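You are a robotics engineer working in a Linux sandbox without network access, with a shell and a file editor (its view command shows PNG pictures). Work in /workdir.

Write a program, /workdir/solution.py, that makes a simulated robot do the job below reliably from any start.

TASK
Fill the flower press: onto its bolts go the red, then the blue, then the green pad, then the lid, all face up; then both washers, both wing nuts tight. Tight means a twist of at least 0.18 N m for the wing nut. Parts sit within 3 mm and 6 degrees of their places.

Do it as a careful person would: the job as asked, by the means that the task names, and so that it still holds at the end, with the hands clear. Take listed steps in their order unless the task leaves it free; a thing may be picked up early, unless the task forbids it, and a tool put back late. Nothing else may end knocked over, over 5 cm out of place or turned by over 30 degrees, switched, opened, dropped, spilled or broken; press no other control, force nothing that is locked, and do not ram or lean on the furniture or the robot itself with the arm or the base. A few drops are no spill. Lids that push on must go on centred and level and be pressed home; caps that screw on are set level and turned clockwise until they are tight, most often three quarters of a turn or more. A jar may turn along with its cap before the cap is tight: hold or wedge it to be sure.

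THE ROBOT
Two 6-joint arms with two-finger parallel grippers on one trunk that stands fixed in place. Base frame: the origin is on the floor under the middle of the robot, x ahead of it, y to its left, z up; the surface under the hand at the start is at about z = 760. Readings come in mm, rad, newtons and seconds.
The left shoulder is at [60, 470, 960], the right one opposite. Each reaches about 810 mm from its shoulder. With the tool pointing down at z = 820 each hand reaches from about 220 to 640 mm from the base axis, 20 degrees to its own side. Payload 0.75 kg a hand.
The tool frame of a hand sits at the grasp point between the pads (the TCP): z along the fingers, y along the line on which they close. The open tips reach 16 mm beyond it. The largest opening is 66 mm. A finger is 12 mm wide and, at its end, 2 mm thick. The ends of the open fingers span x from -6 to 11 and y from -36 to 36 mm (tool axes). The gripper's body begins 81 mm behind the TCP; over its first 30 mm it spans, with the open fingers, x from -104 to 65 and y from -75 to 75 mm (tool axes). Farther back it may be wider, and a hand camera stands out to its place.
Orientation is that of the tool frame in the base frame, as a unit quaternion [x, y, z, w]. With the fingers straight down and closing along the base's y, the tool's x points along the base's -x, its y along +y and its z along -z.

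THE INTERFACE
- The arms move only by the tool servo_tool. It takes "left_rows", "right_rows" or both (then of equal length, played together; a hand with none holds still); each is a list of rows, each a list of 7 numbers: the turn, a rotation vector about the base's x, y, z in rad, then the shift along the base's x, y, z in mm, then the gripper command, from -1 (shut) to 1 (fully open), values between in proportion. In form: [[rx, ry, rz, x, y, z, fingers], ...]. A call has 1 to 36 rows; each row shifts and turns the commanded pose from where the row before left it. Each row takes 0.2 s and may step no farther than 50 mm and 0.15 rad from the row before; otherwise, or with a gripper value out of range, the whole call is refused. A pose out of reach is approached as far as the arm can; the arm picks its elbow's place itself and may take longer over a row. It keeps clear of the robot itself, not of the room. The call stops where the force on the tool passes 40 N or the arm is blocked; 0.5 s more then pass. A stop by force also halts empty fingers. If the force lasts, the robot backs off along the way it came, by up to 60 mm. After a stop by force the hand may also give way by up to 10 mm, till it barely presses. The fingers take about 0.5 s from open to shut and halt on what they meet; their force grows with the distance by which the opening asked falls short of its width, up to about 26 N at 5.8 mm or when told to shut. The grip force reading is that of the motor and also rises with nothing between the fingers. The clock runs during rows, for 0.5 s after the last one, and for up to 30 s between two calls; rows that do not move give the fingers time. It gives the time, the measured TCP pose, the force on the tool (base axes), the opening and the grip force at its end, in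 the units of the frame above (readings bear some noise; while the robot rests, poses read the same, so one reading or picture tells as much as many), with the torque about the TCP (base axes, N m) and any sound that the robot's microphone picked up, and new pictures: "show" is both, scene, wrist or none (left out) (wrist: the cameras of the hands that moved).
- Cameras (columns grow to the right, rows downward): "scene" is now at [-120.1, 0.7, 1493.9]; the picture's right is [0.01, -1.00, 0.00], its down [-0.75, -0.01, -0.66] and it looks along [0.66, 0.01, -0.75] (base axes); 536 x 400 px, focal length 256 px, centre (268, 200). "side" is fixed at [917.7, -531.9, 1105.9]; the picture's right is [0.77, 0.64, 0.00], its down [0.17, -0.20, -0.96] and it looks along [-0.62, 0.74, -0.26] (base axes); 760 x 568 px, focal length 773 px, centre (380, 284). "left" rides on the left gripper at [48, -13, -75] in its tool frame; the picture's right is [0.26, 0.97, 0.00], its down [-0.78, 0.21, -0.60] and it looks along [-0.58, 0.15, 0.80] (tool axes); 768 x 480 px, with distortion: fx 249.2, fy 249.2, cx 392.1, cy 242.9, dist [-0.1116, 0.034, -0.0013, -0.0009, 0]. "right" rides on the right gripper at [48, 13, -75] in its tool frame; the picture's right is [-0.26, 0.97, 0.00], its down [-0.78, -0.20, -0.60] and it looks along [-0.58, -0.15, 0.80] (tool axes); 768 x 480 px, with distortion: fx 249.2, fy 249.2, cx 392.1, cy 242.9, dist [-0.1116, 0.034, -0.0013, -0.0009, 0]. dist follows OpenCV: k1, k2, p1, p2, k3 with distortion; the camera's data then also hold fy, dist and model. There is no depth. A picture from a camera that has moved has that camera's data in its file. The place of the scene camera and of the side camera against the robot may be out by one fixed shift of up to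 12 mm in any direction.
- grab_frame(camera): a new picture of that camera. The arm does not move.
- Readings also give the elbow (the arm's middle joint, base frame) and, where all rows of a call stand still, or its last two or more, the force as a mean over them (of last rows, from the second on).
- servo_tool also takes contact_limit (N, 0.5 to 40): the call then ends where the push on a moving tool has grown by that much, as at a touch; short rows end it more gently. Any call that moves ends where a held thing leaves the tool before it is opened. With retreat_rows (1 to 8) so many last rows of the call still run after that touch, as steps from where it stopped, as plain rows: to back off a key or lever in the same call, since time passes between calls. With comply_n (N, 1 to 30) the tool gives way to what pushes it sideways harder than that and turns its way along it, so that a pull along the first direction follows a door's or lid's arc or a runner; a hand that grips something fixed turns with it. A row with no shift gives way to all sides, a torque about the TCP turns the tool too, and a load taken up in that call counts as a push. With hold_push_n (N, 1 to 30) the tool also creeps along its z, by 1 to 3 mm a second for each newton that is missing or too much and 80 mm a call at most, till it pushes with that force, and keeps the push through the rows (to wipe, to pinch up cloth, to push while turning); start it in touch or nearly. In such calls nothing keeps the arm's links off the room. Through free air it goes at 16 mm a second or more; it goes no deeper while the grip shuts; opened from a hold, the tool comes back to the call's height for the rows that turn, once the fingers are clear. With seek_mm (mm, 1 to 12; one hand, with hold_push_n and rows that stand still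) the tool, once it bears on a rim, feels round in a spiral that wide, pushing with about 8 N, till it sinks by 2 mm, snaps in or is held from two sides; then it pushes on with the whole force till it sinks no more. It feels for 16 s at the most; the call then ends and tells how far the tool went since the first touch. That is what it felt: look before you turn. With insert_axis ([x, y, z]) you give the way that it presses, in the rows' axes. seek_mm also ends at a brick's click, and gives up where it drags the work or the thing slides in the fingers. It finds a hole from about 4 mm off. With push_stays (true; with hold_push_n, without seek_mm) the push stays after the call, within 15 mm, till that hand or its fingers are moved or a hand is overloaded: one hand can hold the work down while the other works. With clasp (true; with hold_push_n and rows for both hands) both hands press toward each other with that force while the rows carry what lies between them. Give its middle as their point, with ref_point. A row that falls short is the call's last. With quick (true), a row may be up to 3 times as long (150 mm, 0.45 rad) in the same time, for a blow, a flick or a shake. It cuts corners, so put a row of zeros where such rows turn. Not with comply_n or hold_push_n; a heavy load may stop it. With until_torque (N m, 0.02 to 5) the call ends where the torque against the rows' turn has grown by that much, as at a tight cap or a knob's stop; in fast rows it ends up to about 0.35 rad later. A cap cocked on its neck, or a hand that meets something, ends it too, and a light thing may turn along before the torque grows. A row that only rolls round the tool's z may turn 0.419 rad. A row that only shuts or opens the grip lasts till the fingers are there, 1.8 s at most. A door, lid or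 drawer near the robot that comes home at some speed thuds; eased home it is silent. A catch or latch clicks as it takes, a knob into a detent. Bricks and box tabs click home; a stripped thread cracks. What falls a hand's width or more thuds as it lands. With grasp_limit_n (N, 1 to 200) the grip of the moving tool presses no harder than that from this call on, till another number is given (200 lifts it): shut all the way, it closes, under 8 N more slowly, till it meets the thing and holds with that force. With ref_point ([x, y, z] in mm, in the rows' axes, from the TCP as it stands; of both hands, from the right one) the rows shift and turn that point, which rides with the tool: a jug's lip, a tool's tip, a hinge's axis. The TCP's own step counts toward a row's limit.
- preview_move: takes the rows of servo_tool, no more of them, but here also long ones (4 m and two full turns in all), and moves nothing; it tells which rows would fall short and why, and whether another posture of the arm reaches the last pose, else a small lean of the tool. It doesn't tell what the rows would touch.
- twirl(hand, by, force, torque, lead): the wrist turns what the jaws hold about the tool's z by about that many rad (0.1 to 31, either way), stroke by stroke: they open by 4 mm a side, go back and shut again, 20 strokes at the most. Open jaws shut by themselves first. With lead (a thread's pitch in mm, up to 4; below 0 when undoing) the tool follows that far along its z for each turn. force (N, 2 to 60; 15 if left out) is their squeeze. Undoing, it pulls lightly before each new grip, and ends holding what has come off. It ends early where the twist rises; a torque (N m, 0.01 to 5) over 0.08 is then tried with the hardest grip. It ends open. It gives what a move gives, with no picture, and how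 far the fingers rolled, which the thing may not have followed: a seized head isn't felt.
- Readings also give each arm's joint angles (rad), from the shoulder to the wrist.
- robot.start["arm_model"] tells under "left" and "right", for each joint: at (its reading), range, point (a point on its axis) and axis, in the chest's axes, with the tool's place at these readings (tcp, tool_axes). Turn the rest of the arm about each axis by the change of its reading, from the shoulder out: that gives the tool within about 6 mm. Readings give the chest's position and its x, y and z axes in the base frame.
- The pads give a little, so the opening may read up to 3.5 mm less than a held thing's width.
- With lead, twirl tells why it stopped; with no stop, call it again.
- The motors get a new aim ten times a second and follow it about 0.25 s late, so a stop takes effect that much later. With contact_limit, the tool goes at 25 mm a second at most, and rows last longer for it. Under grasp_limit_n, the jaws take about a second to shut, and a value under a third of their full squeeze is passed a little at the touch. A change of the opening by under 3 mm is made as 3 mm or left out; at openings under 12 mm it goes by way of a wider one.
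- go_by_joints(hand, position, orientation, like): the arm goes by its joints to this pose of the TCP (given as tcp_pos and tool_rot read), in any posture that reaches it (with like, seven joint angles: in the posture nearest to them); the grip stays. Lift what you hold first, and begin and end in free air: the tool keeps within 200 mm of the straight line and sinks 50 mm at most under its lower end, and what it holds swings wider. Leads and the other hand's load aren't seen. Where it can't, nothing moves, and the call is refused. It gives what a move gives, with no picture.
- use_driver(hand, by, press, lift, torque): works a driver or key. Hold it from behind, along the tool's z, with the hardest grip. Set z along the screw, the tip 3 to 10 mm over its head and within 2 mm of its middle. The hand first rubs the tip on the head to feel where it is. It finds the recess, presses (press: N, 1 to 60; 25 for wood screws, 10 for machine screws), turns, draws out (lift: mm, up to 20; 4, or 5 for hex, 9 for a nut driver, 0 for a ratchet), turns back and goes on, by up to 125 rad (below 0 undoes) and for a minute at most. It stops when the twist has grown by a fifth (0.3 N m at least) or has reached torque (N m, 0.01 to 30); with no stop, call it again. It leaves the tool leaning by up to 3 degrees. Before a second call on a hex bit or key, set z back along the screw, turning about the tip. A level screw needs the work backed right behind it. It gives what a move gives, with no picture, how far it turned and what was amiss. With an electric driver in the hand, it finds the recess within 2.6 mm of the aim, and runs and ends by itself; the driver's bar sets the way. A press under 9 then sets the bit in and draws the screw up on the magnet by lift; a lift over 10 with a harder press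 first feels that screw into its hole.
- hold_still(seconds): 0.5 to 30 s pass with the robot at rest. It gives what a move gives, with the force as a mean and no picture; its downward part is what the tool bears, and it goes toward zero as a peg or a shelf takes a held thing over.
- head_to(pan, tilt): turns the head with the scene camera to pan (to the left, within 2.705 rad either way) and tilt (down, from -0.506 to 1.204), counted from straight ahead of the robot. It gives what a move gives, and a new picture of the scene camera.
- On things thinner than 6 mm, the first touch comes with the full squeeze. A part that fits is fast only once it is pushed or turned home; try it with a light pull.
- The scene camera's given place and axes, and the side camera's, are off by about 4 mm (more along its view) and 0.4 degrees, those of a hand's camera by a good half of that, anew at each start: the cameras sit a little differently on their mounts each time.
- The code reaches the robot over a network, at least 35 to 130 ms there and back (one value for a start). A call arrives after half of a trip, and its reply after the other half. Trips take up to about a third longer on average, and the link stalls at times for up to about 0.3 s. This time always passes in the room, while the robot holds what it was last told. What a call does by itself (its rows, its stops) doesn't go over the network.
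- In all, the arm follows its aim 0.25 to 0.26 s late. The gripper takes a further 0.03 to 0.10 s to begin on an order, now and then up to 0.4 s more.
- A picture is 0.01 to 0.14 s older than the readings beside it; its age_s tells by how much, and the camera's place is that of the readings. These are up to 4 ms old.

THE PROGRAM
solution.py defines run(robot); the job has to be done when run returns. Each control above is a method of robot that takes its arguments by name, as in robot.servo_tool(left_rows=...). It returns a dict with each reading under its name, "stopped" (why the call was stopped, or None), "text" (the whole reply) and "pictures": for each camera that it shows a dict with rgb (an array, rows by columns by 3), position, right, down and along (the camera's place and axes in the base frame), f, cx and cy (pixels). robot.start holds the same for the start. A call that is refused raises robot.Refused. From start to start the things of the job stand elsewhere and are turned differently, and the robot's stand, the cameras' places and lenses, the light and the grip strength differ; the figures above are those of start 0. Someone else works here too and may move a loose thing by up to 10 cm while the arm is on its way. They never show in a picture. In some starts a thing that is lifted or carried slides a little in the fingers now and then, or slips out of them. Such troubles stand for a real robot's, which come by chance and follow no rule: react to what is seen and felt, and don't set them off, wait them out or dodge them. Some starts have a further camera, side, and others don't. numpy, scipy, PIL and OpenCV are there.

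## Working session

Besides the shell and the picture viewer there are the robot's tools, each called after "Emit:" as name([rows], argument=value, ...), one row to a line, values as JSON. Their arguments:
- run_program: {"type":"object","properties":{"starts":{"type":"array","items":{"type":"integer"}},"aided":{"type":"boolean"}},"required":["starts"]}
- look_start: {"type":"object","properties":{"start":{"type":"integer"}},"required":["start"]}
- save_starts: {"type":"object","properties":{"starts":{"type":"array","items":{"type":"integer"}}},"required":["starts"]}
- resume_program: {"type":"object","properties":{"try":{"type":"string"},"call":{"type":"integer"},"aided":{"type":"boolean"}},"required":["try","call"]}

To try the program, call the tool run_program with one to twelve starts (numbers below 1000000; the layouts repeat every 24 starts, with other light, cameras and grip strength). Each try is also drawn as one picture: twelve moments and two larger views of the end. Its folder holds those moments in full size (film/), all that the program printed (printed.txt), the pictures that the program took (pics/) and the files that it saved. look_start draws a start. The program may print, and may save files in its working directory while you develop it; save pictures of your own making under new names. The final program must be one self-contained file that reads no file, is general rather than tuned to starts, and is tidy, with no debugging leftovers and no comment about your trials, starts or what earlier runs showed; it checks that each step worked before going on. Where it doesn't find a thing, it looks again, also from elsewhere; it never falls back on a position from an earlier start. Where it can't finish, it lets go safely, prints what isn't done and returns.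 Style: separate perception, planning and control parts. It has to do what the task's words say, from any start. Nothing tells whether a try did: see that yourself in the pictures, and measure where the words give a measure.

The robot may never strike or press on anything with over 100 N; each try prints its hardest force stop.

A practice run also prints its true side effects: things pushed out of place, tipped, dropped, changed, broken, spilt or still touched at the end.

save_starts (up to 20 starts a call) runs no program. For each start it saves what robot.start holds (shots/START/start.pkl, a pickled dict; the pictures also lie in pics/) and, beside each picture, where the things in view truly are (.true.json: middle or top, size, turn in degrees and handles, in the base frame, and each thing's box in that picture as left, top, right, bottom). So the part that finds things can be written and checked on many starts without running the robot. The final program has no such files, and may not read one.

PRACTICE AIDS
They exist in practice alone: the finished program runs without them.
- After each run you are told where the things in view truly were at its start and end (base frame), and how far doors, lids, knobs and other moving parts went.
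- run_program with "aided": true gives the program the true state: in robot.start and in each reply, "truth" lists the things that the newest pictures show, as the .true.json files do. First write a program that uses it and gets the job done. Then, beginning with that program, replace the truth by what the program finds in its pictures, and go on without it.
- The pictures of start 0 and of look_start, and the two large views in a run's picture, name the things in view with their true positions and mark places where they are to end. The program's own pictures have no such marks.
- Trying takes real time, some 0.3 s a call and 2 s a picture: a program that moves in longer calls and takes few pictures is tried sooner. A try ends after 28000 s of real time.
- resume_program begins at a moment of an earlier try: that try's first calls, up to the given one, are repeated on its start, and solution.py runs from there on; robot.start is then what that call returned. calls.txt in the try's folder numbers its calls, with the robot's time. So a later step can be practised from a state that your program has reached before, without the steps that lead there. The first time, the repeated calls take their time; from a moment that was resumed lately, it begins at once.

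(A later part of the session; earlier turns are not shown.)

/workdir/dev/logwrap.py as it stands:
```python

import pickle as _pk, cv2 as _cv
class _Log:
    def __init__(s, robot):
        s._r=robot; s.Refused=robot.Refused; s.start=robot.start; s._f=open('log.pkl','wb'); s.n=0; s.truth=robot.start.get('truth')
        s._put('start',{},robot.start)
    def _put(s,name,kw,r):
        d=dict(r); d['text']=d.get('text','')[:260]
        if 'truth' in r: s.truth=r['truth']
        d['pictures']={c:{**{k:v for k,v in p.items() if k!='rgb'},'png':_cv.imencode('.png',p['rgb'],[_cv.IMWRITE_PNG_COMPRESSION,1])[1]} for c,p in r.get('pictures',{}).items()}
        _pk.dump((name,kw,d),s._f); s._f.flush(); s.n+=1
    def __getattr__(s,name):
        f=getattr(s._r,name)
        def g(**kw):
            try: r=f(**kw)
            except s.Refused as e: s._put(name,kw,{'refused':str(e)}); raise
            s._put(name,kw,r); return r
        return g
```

```bash
cd /workdir; cat dev/build.sh; cat src/00_head.py src/50_control.py src/60_looking.py
```

```text
#!/bin/bash
cd /workdir; cat src/*.py > solution.py
if [ "$1" != clean ]; then cat dev/logwrap.py dev/trace.py $1 >> solution.py; fi
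python3 -m pyflakes solution.py 2>/dev/null; python3 -c "import solution" && wc solution.py; rm -rf __pycache__
"""Fill the flower press: three pads, the lid, two washers and two tight wing nuts.

Parts of this file: geometry, perception, planning, control and the job's steps.
Lengths are in mm and angles in rad; poses are 4 x 4 matrices in the robot's base frame.
"""
import contextlib
import functools
import itertools
from collections import namedtuple

import cv2
import numpy as np
from scipy import ndimage
from scipy.optimize import least_squares
from scipy.spatial import cKDTree
from scipy.spatial.transform import Rotation


class Setback(Exception):
    """A step didn't work out as planned."""


# ======================================================================================
# Control 1: the arms
# ======================================================================================

MAX_ROWS = 36
WRIST_STIFFNESS = 10.0      # N m per rad


class Load:
    """What a hand carries. `hold` is the part's pose in the tool's frame, and `expected` the one in which it was gripped
    or to which it has slid. `origin` is the pose that it was taken from, or None if it can't be put back there."""

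    def __init__(self, part, hold, grip, origin):
        self.part, self.hold, self.expected, self.grip, self.origin = part, hold, hold, grip, origin


class JointLag:
    """Learns how far each soft joint stays off its command: sag under gravity, and friction."""

    def __init__(self):
        # Per joint: constant part, part per gravity lever, half width of the friction band.
        self.terms = np.array([[0, 0, 3], [-7, 6.7, 6], [5, 0, 5], [0, 6, 3], [1, 5, 3.5], [0, 0, 3]]) * 1e-3
        spread = np.array([[2, 0, 1], [6, 2, 1.5], [6, 2, 2], [2, 3, 1], [2, 3, 1], [2, 0, 1]]) * 1e-3
        self.cov = np.array([np.diag(s ** 2) for s in spread])

    @staticmethod
    def _features(lever, direction):
        loaded = 1 + np.array([0, 0.5, 0, 0, 0, 0]) * np.abs(lever)
        return np.stack([np.ones(6), lever, -direction * loaded], 1)

    def predict(self, lever, direction):
        return (self._features(lever, direction) * self.terms).sum(1)

    def learn(self, lever, direction, lag, travel):
        self.cov[:, 0, 0] += (0.0004 + min(0.01 * travel, 0.003)) ** 2
        for j, f in enumerate(self._features(lever, direction)):
            if direction[j]:
                gain = self.cov[j] @ f / (f @ self.cov[j] @ f + 0.002 ** 2)
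                self.terms[j] += gain * np.clip(lag[j] - f @ self.terms[j], -0.015, 0.015)
                self.cov[j] -= np.outer(gain, f @ self.cov[j])
        self.terms[:, 2] = np.maximum(self.terms[:, 2], 0.001)


class Arm:
    """Moves one arm along joint paths, making up for sag and friction."""

    JUMP = np.array([1.0, 2.2, 2.2, 1.5, 1.5, 1.5]) * 1e-3      # scatter of a joint once it is moved at all

    def __init__(self, robot, side, on_reply):
        self.robot, self.side, self.on_reply = robot, side, on_reply
        self.kin = Kinematics(robot.start, side)
        self.lag = JointLag()
        self.fingers = FULL_OPENING
        self.read(robot.start)
        self.aim, self.adrift = self.q.copy(), True
        self.load, self.holds_press = None, False

    def read(self, reply):
        """Merge the coarse joint readings with the finer reading of the tool."""
        q = np.array(reply[self.side + "_joint angles"])[JOINTS]
        read = pose(reply[self.side + "_tcp_pos"], Rotation.from_quat(reply[self.side + "_tool_rot"]).as_matrix())
        weight = 1 / np.array([0.17, 0.17, 0.17, 0.0008, 0.0008, 0.0008])
        J = self.kin.jacobian(q, self.kin.tool(q)[:3, 3]) * weight[:, None]
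        error = step_between(self.kin.read_tool(q), read) * weight
        self.q = q + np.linalg.solve(J.T @ J + np.eye(6) / 0.0006 ** 2, J.T @ error)
        self.opening = reply[self.side + "_opening"]
        self.torque = np.array(reply[self.side + "_wrist_torque"])

    @property
    def tool(self):
        return self.kin.tool(self.q)

    @property
    def wrist(self):
        """The last joint's angle, anticlockwise for a hand that points down."""
        return self.kin.sense * self.q[5]

    @property
    def twist(self):
        """The clockwise torque of the last joint in N m, from how far it trails its command."""
        return WRIST_STIFFNESS * self.kin.sense * (self.q[5] - self.aim[5])

    def _lever(self, q):
        return -self.kin.jacobian(q, apply(self.kin.tool(q), (0, 0, -110)))[2] / 100

    def command_for(self, q, direction=np.zeros(6)):
        return q - self.lag.predict(self._lever(q), direction)

    def reset_aim(self):
        """Rows are steps from the robot's own commanded pose. When that is in doubt, give the arm an absolute aim,
        and learn its lag anew."""
        self.lag = JointLag()
        aim = self.command_for(self.q)
        T = self.kin.read_tool(aim)
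        with contextlib.suppress(self.robot.Refused):
            self.on_reply(self.robot.go_by_joints(
                hand=self.side, position=T[:3, 3].tolist(), like=np.insert(aim, 2, 0).tolist(),
                orientation=Rotation.from_matrix(T[:3, :3]).as_quat().tolist()))
            self.aim, self.adrift = aim, False

    def send(self, aims, fingers=None):
        """Command one row per aim, or several for a long step."""
        rows, last = [], self.kin.read_tool(self.aim)
        for aim, opening in zip(aims, np.broadcast_to(self.fingers if fingers is None else fingers, len(aims))):
            T = self.kin.read_tool(aim)
            step, last, self.fingers = step_between(last, T), T, opening
            pieces = int(max(np.linalg.norm(step[:3]) / 48, np.linalg.norm(step[3:]) / 0.148)) + 1
            rows += [np.roll(step / pieces, 3).tolist() + [float(np.clip(2 * opening / FULL_OPENING - 1, -1, 1))]] * pieces
        for first in range(0, len(rows), MAX_ROWS):
            reply = self.robot.servo_tool(**{self.side + "_rows": rows[first:first + MAX_ROWS]})
            self.on_reply(reply)
            if reply["stopped"]:
                self.aim, self.adrift = self.command_for(self.q), True
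                raise Setback(reply["stopped"])
        self.aim = aims[-1]

    def follow(self, path, learn=True, rest=True):
        """Go through one joint vector per row, then centre the command in the friction band."""
        direction, mark, aims = np.zeros(6), self.q.copy(), []
        for q in path:
            moved = np.abs(q - mark) > 0.0004
            direction, mark = np.where(moved, np.sign(q - mark), direction), np.where(moved, q, mark)
            aims.append(self.command_for(q, direction))
        travel = np.abs(path[-1] - self.q).max()
        self.send(aims + ([aims[-1], aims[-1], self.command_for(path[-1])] if rest else []))
        if learn and np.abs(self.q - path[-1]).max() > 0.035:
            self.adrift = True
        elif learn:
            self.lag.learn(self._lever(self.q), direction, self.q - aims[-1], travel)

    def _eased(self, qs, speed):
        tools = [self.kin.tool(q) for q in qs]
        steps = np.array([step_between(a, b) for a, b in zip(tools, tools[1:])])
        lengths = np.maximum.reduce([np.linalg.norm(steps[:, :3], axis=1), 260 * np.linalg.norm(steps[:, 3:], axis=1),
                                     np.abs(np.diff(qs, axis=0) * [500, 400, 300, 230, 230, 230]).max(1)])
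        along = np.concatenate([[0], np.cumsum(lengths + 1e-6)])
        share = [1.0]
        while max(share) * along[-1] > 0.2 * speed:
            n = len(share) + 1
            share = np.minimum(np.minimum(np.arange(1, n + 1), np.arange(n, 0, -1)), 4) ** 1.5
            share = share / share.sum()
        return list(np.stack([np.interp(np.cumsum(share) * along[-1], along, qs[:, j]) for j in range(6)], 1))

    def glide(self, *legs, speed=150.0, learn=True):
        """Ease through each list of joint waypoints in turn, at up to `speed` mm a second."""
        path = [self.q]
        for leg in legs:
            path += self._eased(np.array([path[-1], *leg]), speed)
        self.follow(path[1:], learn)

    def correction(self, target, point, tolerance):
        """Joints that bring `point` of the tool nearest to its target, leaving alone those that gain too little."""
        at = self.tool @ pose(point)
        error = step_between(at, target @ pose(point)) / tolerance
        J = self.kin.jacobian(self.q, at[:3, 3]) / np.asarray(tolerance)[:, None]
        scatter = (J ** 2).sum(0) * self.JUMP ** 2
        best, least = np.zeros(6), error @ error
        for used in itertools.product((0.0, 1.0), repeat=6):
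            A = J * used
            change = np.linalg.solve(A.T @ A + np.eye(6) / 0.3 ** 2, A.T @ error)
            cost = np.sum((A @ change - error) ** 2) + scatter @ used
            if cost < least:
                best, least = change, cost
        return self.q + best

    def miss(self, target, point):
        return step_between(self.tool @ pose(point), target @ pose(point))

    def settle(self, target, point, slide, lift, spin=0.015, tries=6):
        """Correct until `point` of the tool is that near to where the target pose puts it. Returns how far off it stays."""
        tolerance = np.array([slide, slide, lift, 0.015, 0.015, spin])
        for _ in range(tries):
            q = self.correction(target, point, tolerance)
            if (np.abs(self.miss(target, point)) < tolerance).all() or np.array_equal(q, self.q):
                break
            self.glide([q], speed=40)
        return np.linalg.norm(self.miss(target, point)[:3])

    def shoulder_arc(self, point):
        """How a point of the tool shifts, and the joints that do it, as the shoulder alone raises it by 1 mm."""
        shift = self.kin.jacobian(self.q, apply(self.tool, point))[:3, 1]
        return shift / shift[2], np.eye(6)[1] / shift[2]

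    def bear_down(self, distance):
        """Aim lower with the shoulder alone, so that the other joints stay put in their friction."""
        self.glide([self.q - self.shoulder_arc(FINGERTIP)[1] * distance], speed=12, learn=False)

    def open_to(self, opening):
        if abs(opening - self.fingers) > 1:
            self.send([self.aim] * 4, np.linspace(self.opening, opening, 4)[[0, 1, 3, 3]])

    def shut_on(self, widths):
        """Shut gently, then hard. Returns whether the opening has come to rest in the range `widths`."""
        self.send([self.aim] * 6, np.append(np.linspace(self.opening, widths[0], 5)[1:], [0, 0]))
        return self.holds(widths)

    def holds(self, widths):
        return widths[0] < self.opening < widths[1]


# ======================================================================================
# Control 2: moving about and looking
# ======================================================================================

PARK = {side: pose((250, 430 * sign, 1000), hand_axes(-10 * DEG * sign)) for side, sign in OUTWARD.items()}
SWEEP = {"left": [(330, 190), (330, 0), (470, 30), (470, 220), (620, 230), (620, 40)],
         "right": [(330, -30), (330, -230), (470, -260), (470, -80), (600, -120), (600, -280)]}


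class Lookout:
    """Moves the hands through free air and finds things with their cameras."""

    def __init__(self, robot):
        self.robot = robot
        self.arms = {side: Arm(robot, side, self._read) for side in SIDES}
        self.cameras = {side: HandCamera(robot.start, side) for side in SIDES}
        self.scene = Scene({side: arm.kin for side, arm in self.arms.items()}, self.cameras)
        self.planner = Planner(self.scene, self.arms)

    def _read(self, reply):
        for arm in self.arms.values():
            arm.read(reply)

    def pause(self):
        self._read(self.robot.hold_still(seconds=0.5))

    def _take_route(self, arm, tool, floor):
        for _ in range(2):
            if arm.adrift:
                arm.reset_aim()
            arm.glide(*self.planner.route(arm, tool, floor), speed=120 if arm.load else 180)
            if not arm.adrift:
                break

    def park(self, arm):
        if flat_distance(arm.tool[:3, 3], PARK[arm.side][:3, 3]) > 60:
            self._take_route(arm, PARK[arm.side], OVERHEAD)

    def travel(self, arm, tool, floor=0.0):
        if not self.planner.other(arm).holds_press:
            self.park(self.planner.other(arm))
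        self._take_route(arm, tool, floor)

    def go_straight(self, arm, tool, speed=60, learn=True):
        arm.glide(self.planner.line(arm, arm.tool, tool), speed=speed, learn=learn)

    def look(self, arm):
        self.pause()
        raw = self.robot.grab_frame(camera=arm.side)["pictures"][arm.side]["rgb"]
        in_the_way = [self.planner.other_hand(arm)]
        if arm.load:
            in_the_way.append((arm.load.part.shape, arm.tool @ arm.load.hold))
        view = View(raw, self.cameras[arm.side], arm.q, arm.opening, in_the_way)
        self.scene.estimator.begin(view)
        return view

    def views_from(self, arm, tools):
        for tool in tools:
            if tool is not None:
                self.travel(arm, tool, OVERHEAD)
                arm.open_to(FULL_OPENING)
                yield self.look(arm)

    # ---- The whole table

    def sweep(self, arm, variant):
        """Views of the arm's half of the table; each variant looks from other places."""
        shift = 35 * circle(5)[variant % 5] * bool(variant)
        axes = hand_axes(-25 * DEG * OUTWARD[arm.side] * (variant % 4))
        return self.views_from(arm, (self.planner.viewpoint(arm, self.cameras[arm.side], shift + (*point, TABLE_Z), 240, axes)
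                                     for point in SWEEP[arm.side]))

    def _twisted_views(self, arm):
        """Views of a pad and of the press with the wrist turned and bent every way, which tell its errors apart."""
        scene, sign = self.scene, OUTWARD[arm.side]
        pad = min(scene.known(scene.press), key=lambda part: flat_distance(part.middle, (scene.press.middle + arm.kin.shoulder) / 2))
        for part, azimuth, lean, roll in ((pad, -120, 0, 0), (pad, -120, 25, -90), (pad, 50, 25, 30), (pad, 50, 0, 0),
                                          (scene.press, -20, 30, 0)):
            axes = hand_axes(azimuth * sign * DEG, lean * DEG, roll * sign * DEG)
            yield from self.views_from(arm, [self.planner.viewpoint(arm, self.cameras[arm.side], part.middle, 195, axes)])

    def survey(self, variant):
        """Learn the errors of both arms and find the parts."""
        scene, views = self.scene, []
        scene.forget()
        left, right = self.arms.values()
        for arm in (left, right):
            swept = list(self.sweep(arm, variant))
            scene.estimator.absorb_fingers(swept)
            views += map(scene.study, swept)
        if scene.press.pose is None or len(scene.known()) < 2:
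            raise Setback("the press or the pads are not in sight")
        for arm in (right, left):
            views += map(scene.study, self._twisted_views(arm))
        if not scene.restudy(views):
            raise Setback("the views don't agree")
        scene.map_table(views)
        for part in (*scene.pads, scene.lid, *scene.washers, *scene.nuts):
            if not part.sure:
                self._examine_spots(views, part, 2)
        scene.map_table([])

    # ---- One part

    def _close_views(self, part, point, low):
        """Three close views of a place."""
        for arm in sorted(self.arms.values(), key=lambda arm: flat_distance(point, arm.kin.shoulder)
                          + 0.3 * flat_distance(point, arm.tool[:3, 3])):
            tools = self.planner.close_viewpoints(arm, self.cameras[arm.side], part, point, low)[:3]
            if tools and not arm.holds_press:
                return list(self.views_from(arm, sorted(tools, key=lambda T: arm.kin.solve(T)[5] * np.sign(-arm.q[5]))))
        return []

    def inspect(self, part, point):
        """Look for the part at a place, and for a small one also from low down if in doubt. Returns the first views."""
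        views = self._close_views(part, point, low=False)
        hint = self.scene.identify(views, part, point)
        if hint is not None and part.shape.small and self.scene.on_table(hint + 45 * circle(8)).mean() > 0.7:
            self.scene.identify(self._close_views(part, hint, low=True), part, hint)
        return views

    def _examine_spots(self, views, part, count):
        """Search the views; unless that is conclusive, look closely at the likeliest spots."""
        for spot in self.scene.search(views, part)[:count]:
            if not part.sure:
                self.inspect(part, spot)
        return part.sure

    def locate(self, part):
        """Make sure of the part's place: where it was, then near there, then all over the table."""
        if part.sure:
            return
        point = part.trail if part.pose is None else part.middle
        if point is not None:
            views = self.inspect(part, point)
            if part.sure or self._examine_spots(views, part, 1):
                return
        for variant in (1, 2):
            views = [view for arm in self.arms.values() if not arm.holds_press for view in self.sweep(arm, variant)]
            if self._examine_spots(views, part, 3):
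                return
        raise Setback("the %s is not in sight" % part.name)
```

```bash
cd /workdir; cat src/65_handling.py
```

```text
# ======================================================================================
# Control 3: handling
# ======================================================================================

NUT_SINKS, PITCH = 2.7, 1.0         # how far a nut drops over its bolt before the thread begins
TIGHT_READING = 0.33                # N m at the wrist: the 0.18 asked for, the joint's friction and a margin


class HoleSearch:
    """How the bolts may stand from where they were seen, given the landings that have failed. A guess is a shift along x
    and y and a turn about the load's middle; `spokes` lead from there to the bolts."""

    def __init__(self, catch, spokes):
        steps = np.arange(-25, 26) * catch / 5
        self.guesses = np.stack(np.meshgrid(steps, steps, steps[10:-10] / BOLT_X if len(spokes) > 1 else [0.0]), -1)
        self.catch, self.shifts = catch, [np.array([[1, 0], [0, 1], [-y, x]]) for x, y, _ in spokes]
        distance = np.linalg.norm(self.guesses * [1, 1, 1.5 * BOLT_X], axis=-1) / catch
        self.belief = np.exp(-0.5 * distance ** 2) + 0.03 * np.exp(-0.1 * distance ** 2)

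    def best(self):
        return self.guesses.reshape(-1, 3)[ndimage.gaussian_filter(self.belief, 3).argmax()]

    def note_failure(self, tried, depths):
        """A slab that has tilted has dropped over the bolt at its lower end."""
        near = np.array([np.exp(-(np.linalg.norm((self.guesses - tried) @ shift, axis=-1) / self.catch) ** 4) for shift in self.shifts])
        dropped = depths > depths.min() + 4.5
        self.belief *= (0.1 + near[dropped]).prod(0) * (1 - 0.85 * near[~dropped].max(0))


class Hands(Lookout):
    """Picks things up, sets them down, puts them over the bolts and turns the nuts."""

    def __init__(self, robot):
        super().__init__(robot)
        self.attempt = None

    def pick(self, move):
        arm, part = move.arm, move.part
        self.attempt = Attempt(arm, part, move.grip.tool[:3, 2], move.goal[:3, 3])
        self.travel(arm, move.grip.above(55))
        arm.open_to(max(move.grip.opening, 44))
        self.scene.estimator.loosen_height(arm.side)
        part.sure = False
        for height in (55, 20, 35):
            self.go_straight(arm, move.grip.above(height), 90)
            if self.scene.track(self.look(arm), part) and height < 55:
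                break
        else:
            raise Setback("the %s is no longer where it was" % part.name)
        grip = move.grip
        arm.open_to(grip.opening)
        self._lower_around(arm, grip)
        if not arm.shut_on(grip.widths):
            raise Setback("the fingers missed the %s" % part.name)
        hold = invert(arm.tool) @ part.pose
        across = apply(hold, part.shape.hull)[:, 1]
        arm.load = Load(part, shifted(hold, -Y_AXIS * (across.min() + across.max()) / 2), grip, part.pose)
        part.lose(part.middle)

    def _lower_around(self, arm, grip):
        for height, lift in ((12, 2.5), (0, 0.7)):
            self.go_straight(arm, grip.above(height), 40, learn=bool(height))
            if arm.settle(grip.above(height), FINGERTIP, 0.7 + height / 12, lift, tries=5) > 4 + height / 4:
                raise Setback("the %s hand is held up" % arm.side)
        if grip.bear:
            arm.bear_down(grip.bear)

    @staticmethod
    def check_load(arm):
        if not arm.holds(arm.load.grip.widths):
            raise Setback("the %s has slipped" % arm.load.part.name)

    def let_go(self, arm, z=None):
        """Open and rise. The part is expected where it was held, or level below there at the height z."""
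        load, arm.load = arm.load, None
        T = arm.tool @ load.hold
        self.scene.estimator.put(load.part, T if z is None else level_pose(*T[:2, 3], z, yaw_of(T)), spread(1.5, 1.5, 0.02, 0.03))
        arm.open_to(load.grip.opening)
        self.go_straight(arm, shifted(arm.tool, UP * 45), learn=False)

    def _lay_flat(self, arm):
        """Lower the upper end of a slab that stands on the other end, as far as the hand can. It swivels in the fingers."""
        slab, start, path = arm.load.part, arm.tool, []
        corners = apply(start @ arm.load.hold, slab.shape.hull)
        lever = apply(start, FINGERTIP) - corners[np.argsort(corners[:, 2])[:2]].mean(0)
        for angle in np.arange(4 * DEG, 86 * DEG - angle_between(lever, UP), 4 * DEG):
            tool = shifted(start, turn(unit(np.cross(UP, lever)) * angle) @ lever - lever)
            if np.isinf(self.planner.strain(arm, tool) + self.planner.crowding(arm, tool, SLAB_OPENING, slab)):
                break
            path.append(self.planner.joints(arm, tool))
        if path:
            arm.glide(path, speed=40, learn=False)

    def _shed(self, arm, released):
        """A nut may stay wedged on a finger by its wings: feel for it, and press it off where it was to be left."""
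        opening = arm.fingers
        for depth in (8, 12, 16, 16):
            wedged = arm.shut_on((5, FULL_OPENING))
            arm.open_to(opening)
            if not wedged:
                return
            self.go_straight(arm, released, 30, learn=False)
            arm.bear_down(depth)
            self.go_straight(arm, shifted(released, UP * 45), learn=False)

    def put_down(self, arm, goal):
        """How the part has come to rest remains to be seen."""
        part, tool = arm.load.part, goal @ invert(arm.load.hold)
        self.travel(arm, shifted(tool, UP * 10))
        self.check_load(arm)
        self.go_straight(arm, shifted(tool, UP * 1.5), 25)
        arm.settle(shifted(tool, UP * 1.5), FINGERTIP, 3, 1.2, 0.05, tries=3)
        arm.bear_down(1.5)
        if not part.shape.small and abs(goal[2, 0]) > 0.8:
            self._lay_flat(arm)
        self.let_go(arm)
        part.lose(self.scene.spot_under(part.middle))
        if part in self.scene.nuts:
            self._shed(arm, tool)

    def carry(self, move):
        self.pick(move)
        self.put_down(move.arm, move.goal)

    def _put_back(self, arm):
        """Set the load down as it lay or, if the hand can't do that, as the hand stood."""
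        load = arm.load
        if self.planner.best_goal(arm, load.part, load.hold, load.grip.opening, [Goal(load.origin, 0)]):
            self.put_down(arm, load.origin)
        else:
            now, before = (apply(T, load.part.shape.hull)[:, 2].min() for T in (load.grip.tool @ load.hold, load.origin))
            self.put_down(arm, shifted(load.grip.tool @ load.hold, UP * max(before - now, 0)))

    def _free(self, arm):
        if arm.load and arm.opening < 1:
            arm.load.part.lose(self.scene.spot_under(apply(arm.tool, FINGERTIP)))
            arm.load = None
        if arm.load and arm.load.origin is not None:
            with contextlib.suppress(Setback):
                self._put_back(arm)
        if arm.load:
            self.let_go(arm)
        elif apply(arm.tool, FINGERTIP)[2] < OVERHEAD:
            arm.open_to(min(max(arm.fingers, arm.opening + 14), FULL_OPENING))
            self.go_straight(arm, shifted(arm.tool, UP * 50), learn=False)

    def free_hands(self):
        """Put back what is carried, let go of all else and rise clear."""
        for arm in self.arms.values():
            with contextlib.suppress(Setback):
                if not arm.holds_press:
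                    self._free(arm)
        with contextlib.suppress(Setback):
            self.release_press()

    def recover(self):
        """After a setback: note what has failed, and free the hands."""
        if self.attempt:
            self.planner.failures.append(self.attempt)
        self.attempt = None
        self.free_hands()

    # ---- Over the bolts

    def _see_load(self, arm, view):
        """Measure the load's pose in the hand; returns how far its middle has slid."""
        self.check_load(arm)
        load, before = arm.load, arm.load.hold
        hold, slid = self.scene.held_pose(view, load.part.shape, load.expected)
        if hold is None:
            raise Setback("the %s can't be made out in the fingers" % load.part.name)
        swivelled = np.abs(apply(hold - load.expected, load.part.shape.hull)).max() > 4
        load.hold, load.expected = hold, hold if slid or swivelled else load.expected
        tipped = angle_between((load.grip.tool @ hold)[:3, 2], load.origin[:3, 2])
        if tipped > (7 if load.part in self.scene.nuts else 15) * DEG:
            raise Setback("the %s has tipped in the fingers" % load.part.name)
        return slid * np.linalg.norm((hold - before)[:3, 3])

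    def _tool_for(self, arm, place, shift):
        """The tool's pose that has the load at `place` in the frame of the press, then shifted."""
        return shifted(self.scene.press.pose @ place @ invert(arm.load.hold), shift)

    def _see_bolts(self, arm, place, bolts):
        scene, press = self.scene, self.scene.press
        points = apply(press.pose, [point + rim for bolt in bolts for point in (bolt.tip, bolt.foot + UP * bolt.seat)
                                    for rim in 6 * circle(4)])
        scene.estimator.loosen(press, spread(0.5, 0.05, 0.001, 0.004))
        scene.estimator.loosen_height(arm.side)
        peeks = self.planner.peeks(arm, self.cameras[arm.side], self._tool_for(arm, place, UP * 11), points)
        self.travel(arm, peeks[0])
        seen = False
        for tool in peeks:
            self.go_straight(arm, tool, 90)
            view = self.look(arm)
            self._see_load(arm, view)
            seen = scene.track(view, press)
            seen |= any([scene.track_bolt(view, bolt) for bolt in bolts])
        if not seen:
            press.sure = False
            raise Setback("the press is no longer where it was")

    def _touch_down(self, arm, tool, catch, push):
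        """Bring the load just over its place and bear down. Returns how far from there it landed, in x, y and turn."""
        point = arm.load.hold[:3, 3]
        self.go_straight(arm, shifted(tool, UP * 6), learn=False)
        arc = arm.shoulder_arc(point)[0]
        spin = 0.03 if arm.load.part.shape.small else 0.005
        arm.settle(shifted(tool, arc * 3.5), point, catch, 1.4, spin, tries=4)
        height = -arm.miss(tool, point)[2]
        arm.settle(shifted(tool, arc * height), point, 0.4 * catch, 1.0, spin)
        landing = -arm.miss(tool, point)
        arm.bear_down(landing[2] + push)
        return np.append((landing[:3] - arc * landing[2])[:2], landing[5])

    def _depths_on(self, arm, bolts):
        """How far the load's underside is below the tip of each bolt."""
        return apply(invert(arm.tool @ arm.load.hold) @ self.scene.press.pose, [bolt.tip for bolt in bolts])[:, 2]

    def _landings(self, arm, place, bolts, catch, push):
        """Try to get the load's holes over the bolts, and yield whenever it seems to sink.
        At `place` its underside is level with their tips; it drops over them from up to `catch` off."""
        spokes = [self.scene.press.pose[:3, :3] @ (bolt.tip - place[:3, 3]) for bolt in bolts]
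        search, levels, sinking = HoleSearch(catch, spokes), [0.0], False
        for attempt in range(12):
            if sinking or attempt % 4 == 0:
                self._see_bolts(arm, place, bolts)
            guess, level = search.best(), np.clip(np.median(levels), -2.5, 1.5)
            tool = self._tool_for(arm, place @ level_pose(0, 0, 0, guess[2]), (*guess[:2], -level))
            landing = guess + self._touch_down(arm, tool, catch, push)
            slide = self._see_load(arm, self.look(arm))
            levels.append(self._depths_on(arm, bolts).min())
            sinking = levels[-1] > level + 0.9
            if sinking:
                yield
            depths = self._depths_on(arm, bolts)
            search.note_failure(landing, depths)
            if slide > catch:
                search = HoleSearch(catch, spokes)
            self.go_straight(arm, shifted(arm.tool, UP * max(8, depths.max() + 4)), 30, learn=False)
        raise Setback("the %s won't go over the bolt" % arm.load.part.name)

    def _sinks_on(self, arm, bolts):
        """Aim lower once more: a load that only rests on a bolt's tip stays there."""
        before = self._depths_on(arm, bolts).min()
        self.go_straight(arm, shifted(arm.tool, -UP * 7), 12, learn=False)
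        self._see_load(arm, self.look(arm))
        return self._depths_on(arm, bolts).min() > min(before + 3, 8)

    def _lower_load(self, arm, seat):
        """Down along the bolts until the load, or the fingertips under it, are at `seat` in the frame of the press."""
        tips = apply(invert(arm.load.hold), finger_corners(FINGER_CUTS[:1], 0, 0))[:, 2].min()
        seat = shifted(seat, UP * max(-tips, 0))
        step = -arm.miss(self._tool_for(arm, seat, 0), arm.load.hold[:3, 3])[:3] * [0.5, 0.5, 1]
        for _ in range(3):
            self.go_straight(arm, shifted(arm.tool, -step), 25, learn=False)
            self.check_load(arm)
            step = -arm.miss(self._tool_for(arm, seat, 0), arm.load.hold[:3, 3])[2] * UP
            if step[2] < 1.8:
                return
        if step[2] > 5:
            raise Setback("the %s sticks on the bolts" % arm.load.part.name)

    def slip_on(self, arm, seat, bolts, catch):
        """Put the held slab or washer over the bolts and leave it at `seat` in the frame of the press."""
        for _ in self._landings(arm, shifted(seat, UP * (BOLT_TOP - seat[2, 3])), bolts, catch, 9.0):
            if self._sinks_on(arm, bolts):
                break
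        self._lower_load(arm, seat)
        self.let_go(arm, (self.scene.press.pose @ seat)[2, 3])

    # ---- The press

    def hold_press(self, move):
        """Grip the base, slide it to the move's goal and hold it down there."""
        arm, press = move.arm, self.scene.press
        self.pick(move)
        hold, arm.load, arm.holds_press = arm.load.hold, None, True
        self._note_press(arm.tool @ hold)
        tool = move.goal @ invert(press.pose) @ arm.tool
        if flat_distance(tool[:3, 3], arm.tool[:3, 3]) > 3:
            self.go_straight(arm, tool, 50, learn=False)
            arm.settle(tool, FINGERTIP, 3, 3, 0.03, tries=2)
        self.go_straight(arm, shifted(arm.tool, -UP * 8), 20, learn=False)
        self._note_press(arm.tool @ hold)

    def _note_press(self, T):
        self.scene.estimator.put(self.scene.press, level_pose(*T[:2, 3], TABLE_Z, yaw_of(T)), spread(1.2, 0.2, 0.005, 0.012))

    def release_press(self):
        for arm in (arm for arm in self.arms.values() if arm.holds_press):
            arm.holds_press = False
            arm.follow([arm.q], learn=False)
            arm.open_to(SLAB_OPENING)
            self.go_straight(arm, shifted(arm.tool, UP * 60), learn=False)
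            self._note_press(self.scene.press.pose)
            self.scene.press.sure = self.scene.track(self.look(arm), self.scene.press)

    def slide_press(self, move):
        self.hold_press(move)
        self.release_press()

    # ---- Turning a nut

    def _turn(self, arm, tool, hub, end, step, push):
        """Turn the gripped nut clockwise until the last joint is at `end` or the nut is tight. Returns whether it is."""
        angle, firm = end - arm.wrist, 0
        path = self.planner.stroke(arm, shifted(tool, -UP * push), hub, angle)
        arm.load.origin = None
        for piece in np.array_split(path, min(int(abs(angle) / step) + 1, len(path))):
            arm.follow(list(piece), learn=False, rest=False)
            self.check_load(arm)
            firm = firm + 1 if arm.torque[2] > TIGHT_READING - 0.04 else 0
            if arm.torque[2] > TIGHT_READING and (firm > 1 or arm.twist > TIGHT_READING):
                return True
        return False

    def _release_nut(self, arm, z):
        """Relax the wrist, open, and note where the nut is on its bolt."""
        arm.follow([arm.q], learn=False, rest=False)
        nut, T = arm.load.part, arm.tool @ arm.load.hold
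        arm.load = None
        self.scene.estimator.put(nut, level_pose(*T[:2, 3], z, yaw_of(T)), spread(1.0, 0.3, 0.01, 0.08))
        arm.open_to(Nut.size + 14)

    def _is_on_bolt(self, arm):
        """Nudge the held nut both ways along the press: on the bolt it can't move against the hand that holds the press."""
        tool, along, places = shifted(arm.tool, -UP * 3), self.scene.press.pose[:3, 0], []
        for shift in (4.5, -4.5, 0):
            self.go_straight(arm, shifted(tool, along * shift), 25, learn=False)
            places.append((arm.tool - self.planner.other(arm).tool)[:3, 3] @ along)
        self.check_load(arm)
        return places[0] - places[1] < 3

    def start_nut(self, arm, bolt):
        """Put the held nut over the bolt and turn it as far as the wrist goes, so that the thread takes."""
        tip, origin = apply(self.scene.press.pose, bolt.tip), arm.load.origin
        tool = hub_tool(tip, self.planner.azimuth_at(arm, tip, WRIST_TURN - 20 * DEG))
        place = invert(self.scene.press.pose) @ level_pose(*tip, yaw_of(tool @ arm.load.hold))
        for _ in self._landings(arm, place, [bolt], 0.55, 7.0):
            angle = arm.wrist + WRIST_TURN
            self._turn(arm, arm.tool, (arm.tool @ arm.load.hold)[:3, 3], -WRIST_TURN, 7.0, 4.0)
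            if self._is_on_bolt(arm):
                self._release_nut(arm, tip[2] - NUT_SINKS - PITCH * angle / (2 * np.pi))
                return
            arm.load.origin = origin

    def _over_nut(self, arm, nut):
        """The tool's pose at which a stroke begins."""
        hub = nut.pose[:3, 3]
        middle = self.planner.azimuth_at(arm, hub, STROKE_END[arm.side] + 110 * DEG)
        return hub_tool(hub, middle + wrap(yaw_of(nut.pose) - middle, np.pi))

    def return_to_nut(self, arm, nut, T):
        """Lower the open hand around a nut that is already on its bolt, at about the pose T."""
        self.scene.estimator.put(nut, T, spread(1.5, 0.5, 0.02, 0.1))
        self.travel(arm, shifted(self._over_nut(arm, nut), UP * 30))
        arm.open_to(Nut.size + 14)
        if not self.scene.track(self.look(arm), nut):
            nut.sure = False
            raise Setback("the wing nut is no longer on its bolt")
        self.go_straight(arm, self._over_nut(arm, nut), 40)

    def _turn_back(self, arm, nut):
        """Turn the open hand about the nut to where a stroke begins."""
        start = self.planner.joints(arm, self._over_nut(arm, nut))
        back = self.planner.stroke(arm, self._over_nut(arm, nut), nut.pose[:3, 3], arm.wrist - arm.kin.sense * start[5])
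        arm.follow(back[-2::-1] + [start])

    def turn_nut(self, arm, nut, seat):
        """One stroke: turn the open hand back, grip the hub and turn on. Returns whether the nut is tight."""
        self._turn_back(arm, nut)
        nut.sure = False
        self.scene.track(self.look(arm), nut)
        tool, hub = self._over_nut(arm, nut), nut.pose[:3, 3]
        if abs(arm.miss(tool, FINGERTIP)[5]) > 25 * DEG:
            self._turn_back(arm, nut)
        if arm.settle(tool, FINGERTIP, 0.8, 1.2, 0.06, tries=5) > 4 or not arm.shut_on(held_widths(Nut.width)):
            raise Setback("the fingers missed the nut's hub")
        grip = Grip(tool, Nut.size + 14, (Nut.width - 4, Nut.size), 0)      # the wings of a tight nut may pry the jaws apart
        arm.load = Load(nut, invert(tool) @ nut.pose, grip, None)
        before, near_seat = arm.wrist, hub[2] < seat + 1.3
        tight = self._turn(arm, tool, hub, STROKE_END[arm.side], 0.45 if near_seat else 1.7, 1.0)
        self._release_nut(arm, max(seat, hub[2] - PITCH * (before - arm.wrist) / (2 * np.pi)))
        if tight and hub[2] > seat + 3.5:
            raise Setback("the wing nut jams above its washer")
        return tight
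```

```bash
cd /workdir; cat src/70_job.py; diff -r dev/src_059 src
```

```text
# ======================================================================================
# The job
# ======================================================================================

class Job:
    """Each step first looks how things stand, so it can be taken up again after a setback."""

    def __init__(self, robot):
        self.hands = Hands(robot)
        self.scene, self.planner, self.arms = self.hands.scene, self.hands.planner, self.hands.arms
        self.press, self.bolts = self.scene.press, self.scene.press.shape.bolts
        self.home, self.surveys = None, itertools.count()

    def steps(self):
        scene = self.scene
        yield "find the parts", self.survey
        for slab in (*scene.pads, scene.lid):
            yield "put the %s on" % slab.name, functools.partial(self.stack, slab)
        yield "find both washers", functools.partial(self.share_out, scene.washers)
        for side in SIDES:
            yield "put the %s washer on" % side, functools.partial(self.fit_washer, side)
        yield "find both wing nuts", functools.partial(self.share_out, scene.nuts)
        yield "stand the wing nuts up", functools.partial(self.stand_nuts, SIDES)
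        for side in reversed(SIDES):
            yield "tighten the %s wing nut" % side, functools.partial(self.fasten, side)
        yield "slide the press back to its place", self.slide_home

    def survey(self):
        self.hands.survey(next(self.surveys))

    def share_out(self, parts):
        """Sort two like parts by side."""
        for part in parts:
            if part.pose is None:
                self.hands.locate(part)
        parts.sort(key=lambda part: -part.middle[1])

    def _note_home(self):
        if self.home is None:
            self.home = self.press.pose

    def _make_room(self, part, plan):
        """Slide the press out of the way of a move that `plan` can't find so far."""
        self.hands.locate(self.press)
        self._note_home()
        move = self.planner.make_room(plan)
        part.sure = False
        if not move:
            raise Setback("no hand can get at the %s" % part.name)
        self.hands.slide_press(move)

    # ---- Pads, lid and washers

    def _sits_at(self, part, seat, play):
        """Does the part lie level at this point of the press, give or take so many mm and degrees?"""
        T = invert(self.press.pose) @ part.pose
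        in_line = part.shape.small or abs(wrap(yaw_of(T), np.pi)) < play * DEG
        return np.linalg.norm(T[:3, 3] - seat) < play and tilt_of(T) < 5 * DEG and in_line

    def _is_seated(self, part, seat):
        """A part that lies anywhere near its seat can only do so with the bolts through its holes."""
        self.hands.locate(part)
        if self.press.pose is None or not self._sits_at(part, seat, 7):
            self.hands.locate(self.press)
        return self._sits_at(part, seat, 7)

    def _fit(self, move, bolts, catch):
        hands, arm = self.hands, move.arm
        seat = invert(self.press.pose) @ move.goal
        hands.pick(move)
        hands.slip_on(arm, seat, bolts, catch)
        move.part.sure = self.scene.track(hands.look(arm), move.part)
        if not self._sits_at(move.part, seat[:3, 3], 3):
            move.part.sure = self.press.sure = False

    def _fill(self, part, seat, turns, grips_for, bolts, catch, relay):
        """Get the part to its seat on the press; `relay` plans a move that brings it nearer first."""
        def direct():
            goals = turned_goals(self.press.pose @ pose(seat), turns)
            return tilt_of(part.pose) < 35 * DEG and self.planner.choose(self.arms.values(), part, grips_for, goals)

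        for attempt in range(6):
            if self._is_seated(part, seat):
                part.lose(None)
                return
            move = direct()
            detour = (not move or move.cost > 4 + 3 * attempt) and relay()
            if detour and (not move or detour.cost + 2 < move.cost):
                self.hands.carry(detour)
            elif move:
                self._fit(move, bolts, catch)
            else:
                self._make_room(part, lambda: direct() or relay())
        raise Setback("the %s doesn't sit in its place" % part.name)

    def stack(self, slab):
        self._fill(slab, UP * self.press.shape.height, 2, stacking_grips, self.bolts.values(), 1.6,
                   lambda: self.planner.relay_slab(slab))
        self.press.shape.add_slab(slab.shape)

    def fit_washer(self, side):
        washer, bolt = self.scene.washers[SIDES.index(side)], self.bolts[side]
        user = min(self.arms.values(), key=lambda arm: flat_distance(apply(self.press.pose, bolt.foot), arm.kin.shoulder))
        self._fill(washer, bolt.foot + UP * bolt.seat, 24, upright_grips, [bolt], 0.55,
                   lambda: self.planner.relay(washer, user))
        bolt.add_washer()

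    # ---- Wing nuts

    def _nut_for(self, side):
        return self.scene.nuts[SIDES.index(side)]

    def _hub_move(self, side):
        nut = self._nut_for(side)
        return self.planner.choose([self.arms[side]], nut, hub_grips, [Goal(nut.pose, 0)])

    def _stands_ready(self, side):
        """Is the nut upright, where its hand can take it from straight above, and out of the press's way?"""
        nut = self._nut_for(side)
        self.hands.locate(nut)
        return tilt_of(nut.pose) < 10 * DEG and self.planner.waiting_room(nut.middle, self.arms[side]) > 26 and self._hub_move(side)

    def stand_nuts(self, sides):
        def relay():
            return next(filter(None, (self.planner.relay(self._nut_for(side), self.arms[side]) for side in sides)), None)

        for _ in range(9):
            sides = [side for side in sides if not self._stands_ready(side)]
            if not sides:
                return
            move = relay()
            if move:
                self.hands.carry(move)
            else:
                self._make_room(self._nut_for(sides[0]), relay)
        raise Setback("a wing nut won't stand")

    def _hold_press_for(self, worker, bolt):
        """The other hand slides the press into the worker's reach and holds it there."""
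        planner, holder = self.planner, self.planner.other(worker)
        self._note_home()
        move = planner.choose([holder], self.press, functools.partial(press_grips, bolt=bolt),
                              planner.press_goals(worker, bolt, self.home))
        if not move:
            raise Setback("the press is out of the %s hand's reach" % holder.side)
        self.hands.hold_press(move)

    def fasten(self, side):
        hands, arm, bolt, nut = self.hands, self.arms[side], self.bolts[side], self._nut_for(side)
        hands.locate(self.press)
        hands.locate(nut)
        on_press = invert(self.press.pose) @ nut.pose
        if flat_distance(on_press[:3, 3], bolt.foot) < 4 and tilt_of(on_press) < 15 * DEG:
            self._hold_press_for(arm, bolt)
            height = np.clip(on_press[2, 3], bolt.seat, BOLT_TOP - NUT_SINKS)
            hands.return_to_nut(arm, nut, self.press.pose @ level_pose(*bolt.foot[:2], height, yaw_of(on_press)))
        else:
            self.stand_nuts([side])
            self._hold_press_for(arm, bolt)
            move = self._hub_move(side)
            if not move:
                raise Setback("the hand can't get at the wing nut")
            hands.pick(move)
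            hands.start_nut(arm, bolt)
        if not any(hands.turn_nut(arm, nut, TABLE_Z + bolt.seat) for _ in range(22)):
            raise Setback("the wing nut doesn't get tight")
        nut.lose(None)
        bolt.add_nut()
        hands.free_hands()

    def _press_is_at(self, T):
        step = step_between(self.press.pose, T)
        return np.linalg.norm(step[:2]) < 12 and abs(step[5]) < 8 * DEG

    def slide_home(self):
        for _ in range(3):
            self.hands.locate(self.press)
            move = not self._press_is_at(self.home) and self.planner.way_home(self.home)
            if not move or self._press_is_at(move.goal):
                break
            self.hands.slide_press(move)
        if flat_distance(self.press.pose[:3, 3], self.home[:3, 3]) > 35:
            raise Setback("the press can't be slid back")


def persist(robot, hands, name, step):
    """Try a step a few times, with the hands freed after each setback."""
    for _ in range(10):
        try:
            step()
            return True
        except (Setback, robot.Refused, np.linalg.LinAlgError) as setback:
            print("Setback in '%s': %s" % (name, setback))
            hands.recover()
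    return False


def run(robot):
    job = Job(robot)
    steps = list(job.steps())
    while steps and persist(robot, job.hands, *steps[0]):
        steps.pop(0)
    for arm in job.arms.values():
        with contextlib.suppress(Setback):
            job.hands.park(arm)
    print("Not done: " + "; ".join(name for name, _ in steps) if steps else "The press is filled and both wing nuts are tight.")
diff -r dev/src_059/30_pictures.py src/30_pictures.py
66c66
< COLOURS = {"red": (2, 7, 0.45, 0.5, 0), "blue": (222, 12, 0.45, 0.5, 0), "green": (139, 18, 0.2, 0.45, 0),
---
> COLOURS = {"red": (2, 7, 0.45, 0.5, 0), "blue": (222, 12, 0.45, 0.5, 0), "green": (137, 22, 0.2, 0.45, 0),
67a68,76
> OVEREXPOSED = 248
> 
> 
> def white_of(rgb):
>     """The table's colour, from the palest of the pixels. Where these are overexposed, the next palest give its tint."""
>     rgb = rgb[np.argsort(-rgb.min(1))]
>     pale, sound = len(rgb) // 4, rgb.max(1) < OVEREXPOSED
>     tint = np.median(rgb[sound][:max(sound[:pale].sum(), len(rgb) // 25)], 0)
>     return tint * (np.median(rgb[:pale], 0) / tint).max()
98,100c107
<         shown = self.rgb[self.clear][::7]
<         pale = shown[np.argsort(shown.min(1))[-len(shown) // 4:]]
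<         self.white = np.median(pale, 0)
---
>         self.white = white_of(self.rgb[self.clear][::7])
126c133,141
<     def colour_share(self, shape, T, blockers=()):
---
>     def balanced(self, rgb):
>         """Pixels as shares of the table's white. An overexposed channel counts as no weaker than the others."""
>         shares = rgb / self.white
>         return np.where(rgb > OVEREXPOSED, shares.max(-1, keepdims=True), shares)
> 
>     def _share_of(self, colour, points):
>         return float(likeness(colour, self.balanced(sample(self.rgb, self.pixels(points)))).mean())
> 
>     def colour_share(self, shape, T, blockers, unseen):
130,132c145
<         if len(points) < 6:
<             return 0.5
<         return float(likeness(shape.colour, sample(self.rgb, self.pixels(points)) / self.white).mean())
---
>         return self._share_of(shape.colour, points) if len(points) >= 6 else unseen
138,140c151
<         if seen.mean() < 0.6:
<             return None
<         return float(likeness(slab.print_colour, sample(self.rgb, self.pixels(points[seen])) / self.white).mean())
---
>         return self._share_of(slab.print_colour, points[seen]) if seen.mean() >= 0.6 else None
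276c287
<     image = (np.dstack([field, likeness(shape.colour, rgb / view.white) - 0.6]) * shown[..., None]).astype(np.float32)
---
>     image = (np.dstack([field, likeness(shape.colour, view.balanced(rgb)) - 0.6]) * shown[..., None]).astype(np.float32)
315c326
<         coloured = ndimage.binary_opening((likeness(slab.colour, rgb / view.white) > 0.4) & shown, np.ones((2, 2)))
---
>         coloured = ndimage.binary_opening((likeness(slab.colour, view.balanced(rgb)) > 0.4) & shown, np.ones((2, 2)))
diff -r dev/src_059/40_scene.py src/40_scene.py
29c29
<             and (shape.colour in (None, "steel") or view.colour_share(shape, sighting.pose, blockers) > 0.4))
---
>             and (shape.colour in (None, "steel") or view.colour_share(shape, sighting.pose, blockers, unseen=1) > 0.4))
71c71
<         return rgb / view.white, shown
---
>         return view.balanced(rgb), shown
313c313
<                 if view.colour_share(shape, T, blockers) < 0.4 or view.sees(apply(T, shape.face), blockers).mean() < 0.7:
---
>                 if view.colour_share(shape, T, blockers, unseen=0) < 0.4 or view.sees(apply(T, shape.face), blockers).mean() < 0.7:
```

```bash
cd /workdir; dev/build.sh
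```

```text
  2977  17508 149823 solution.py
```

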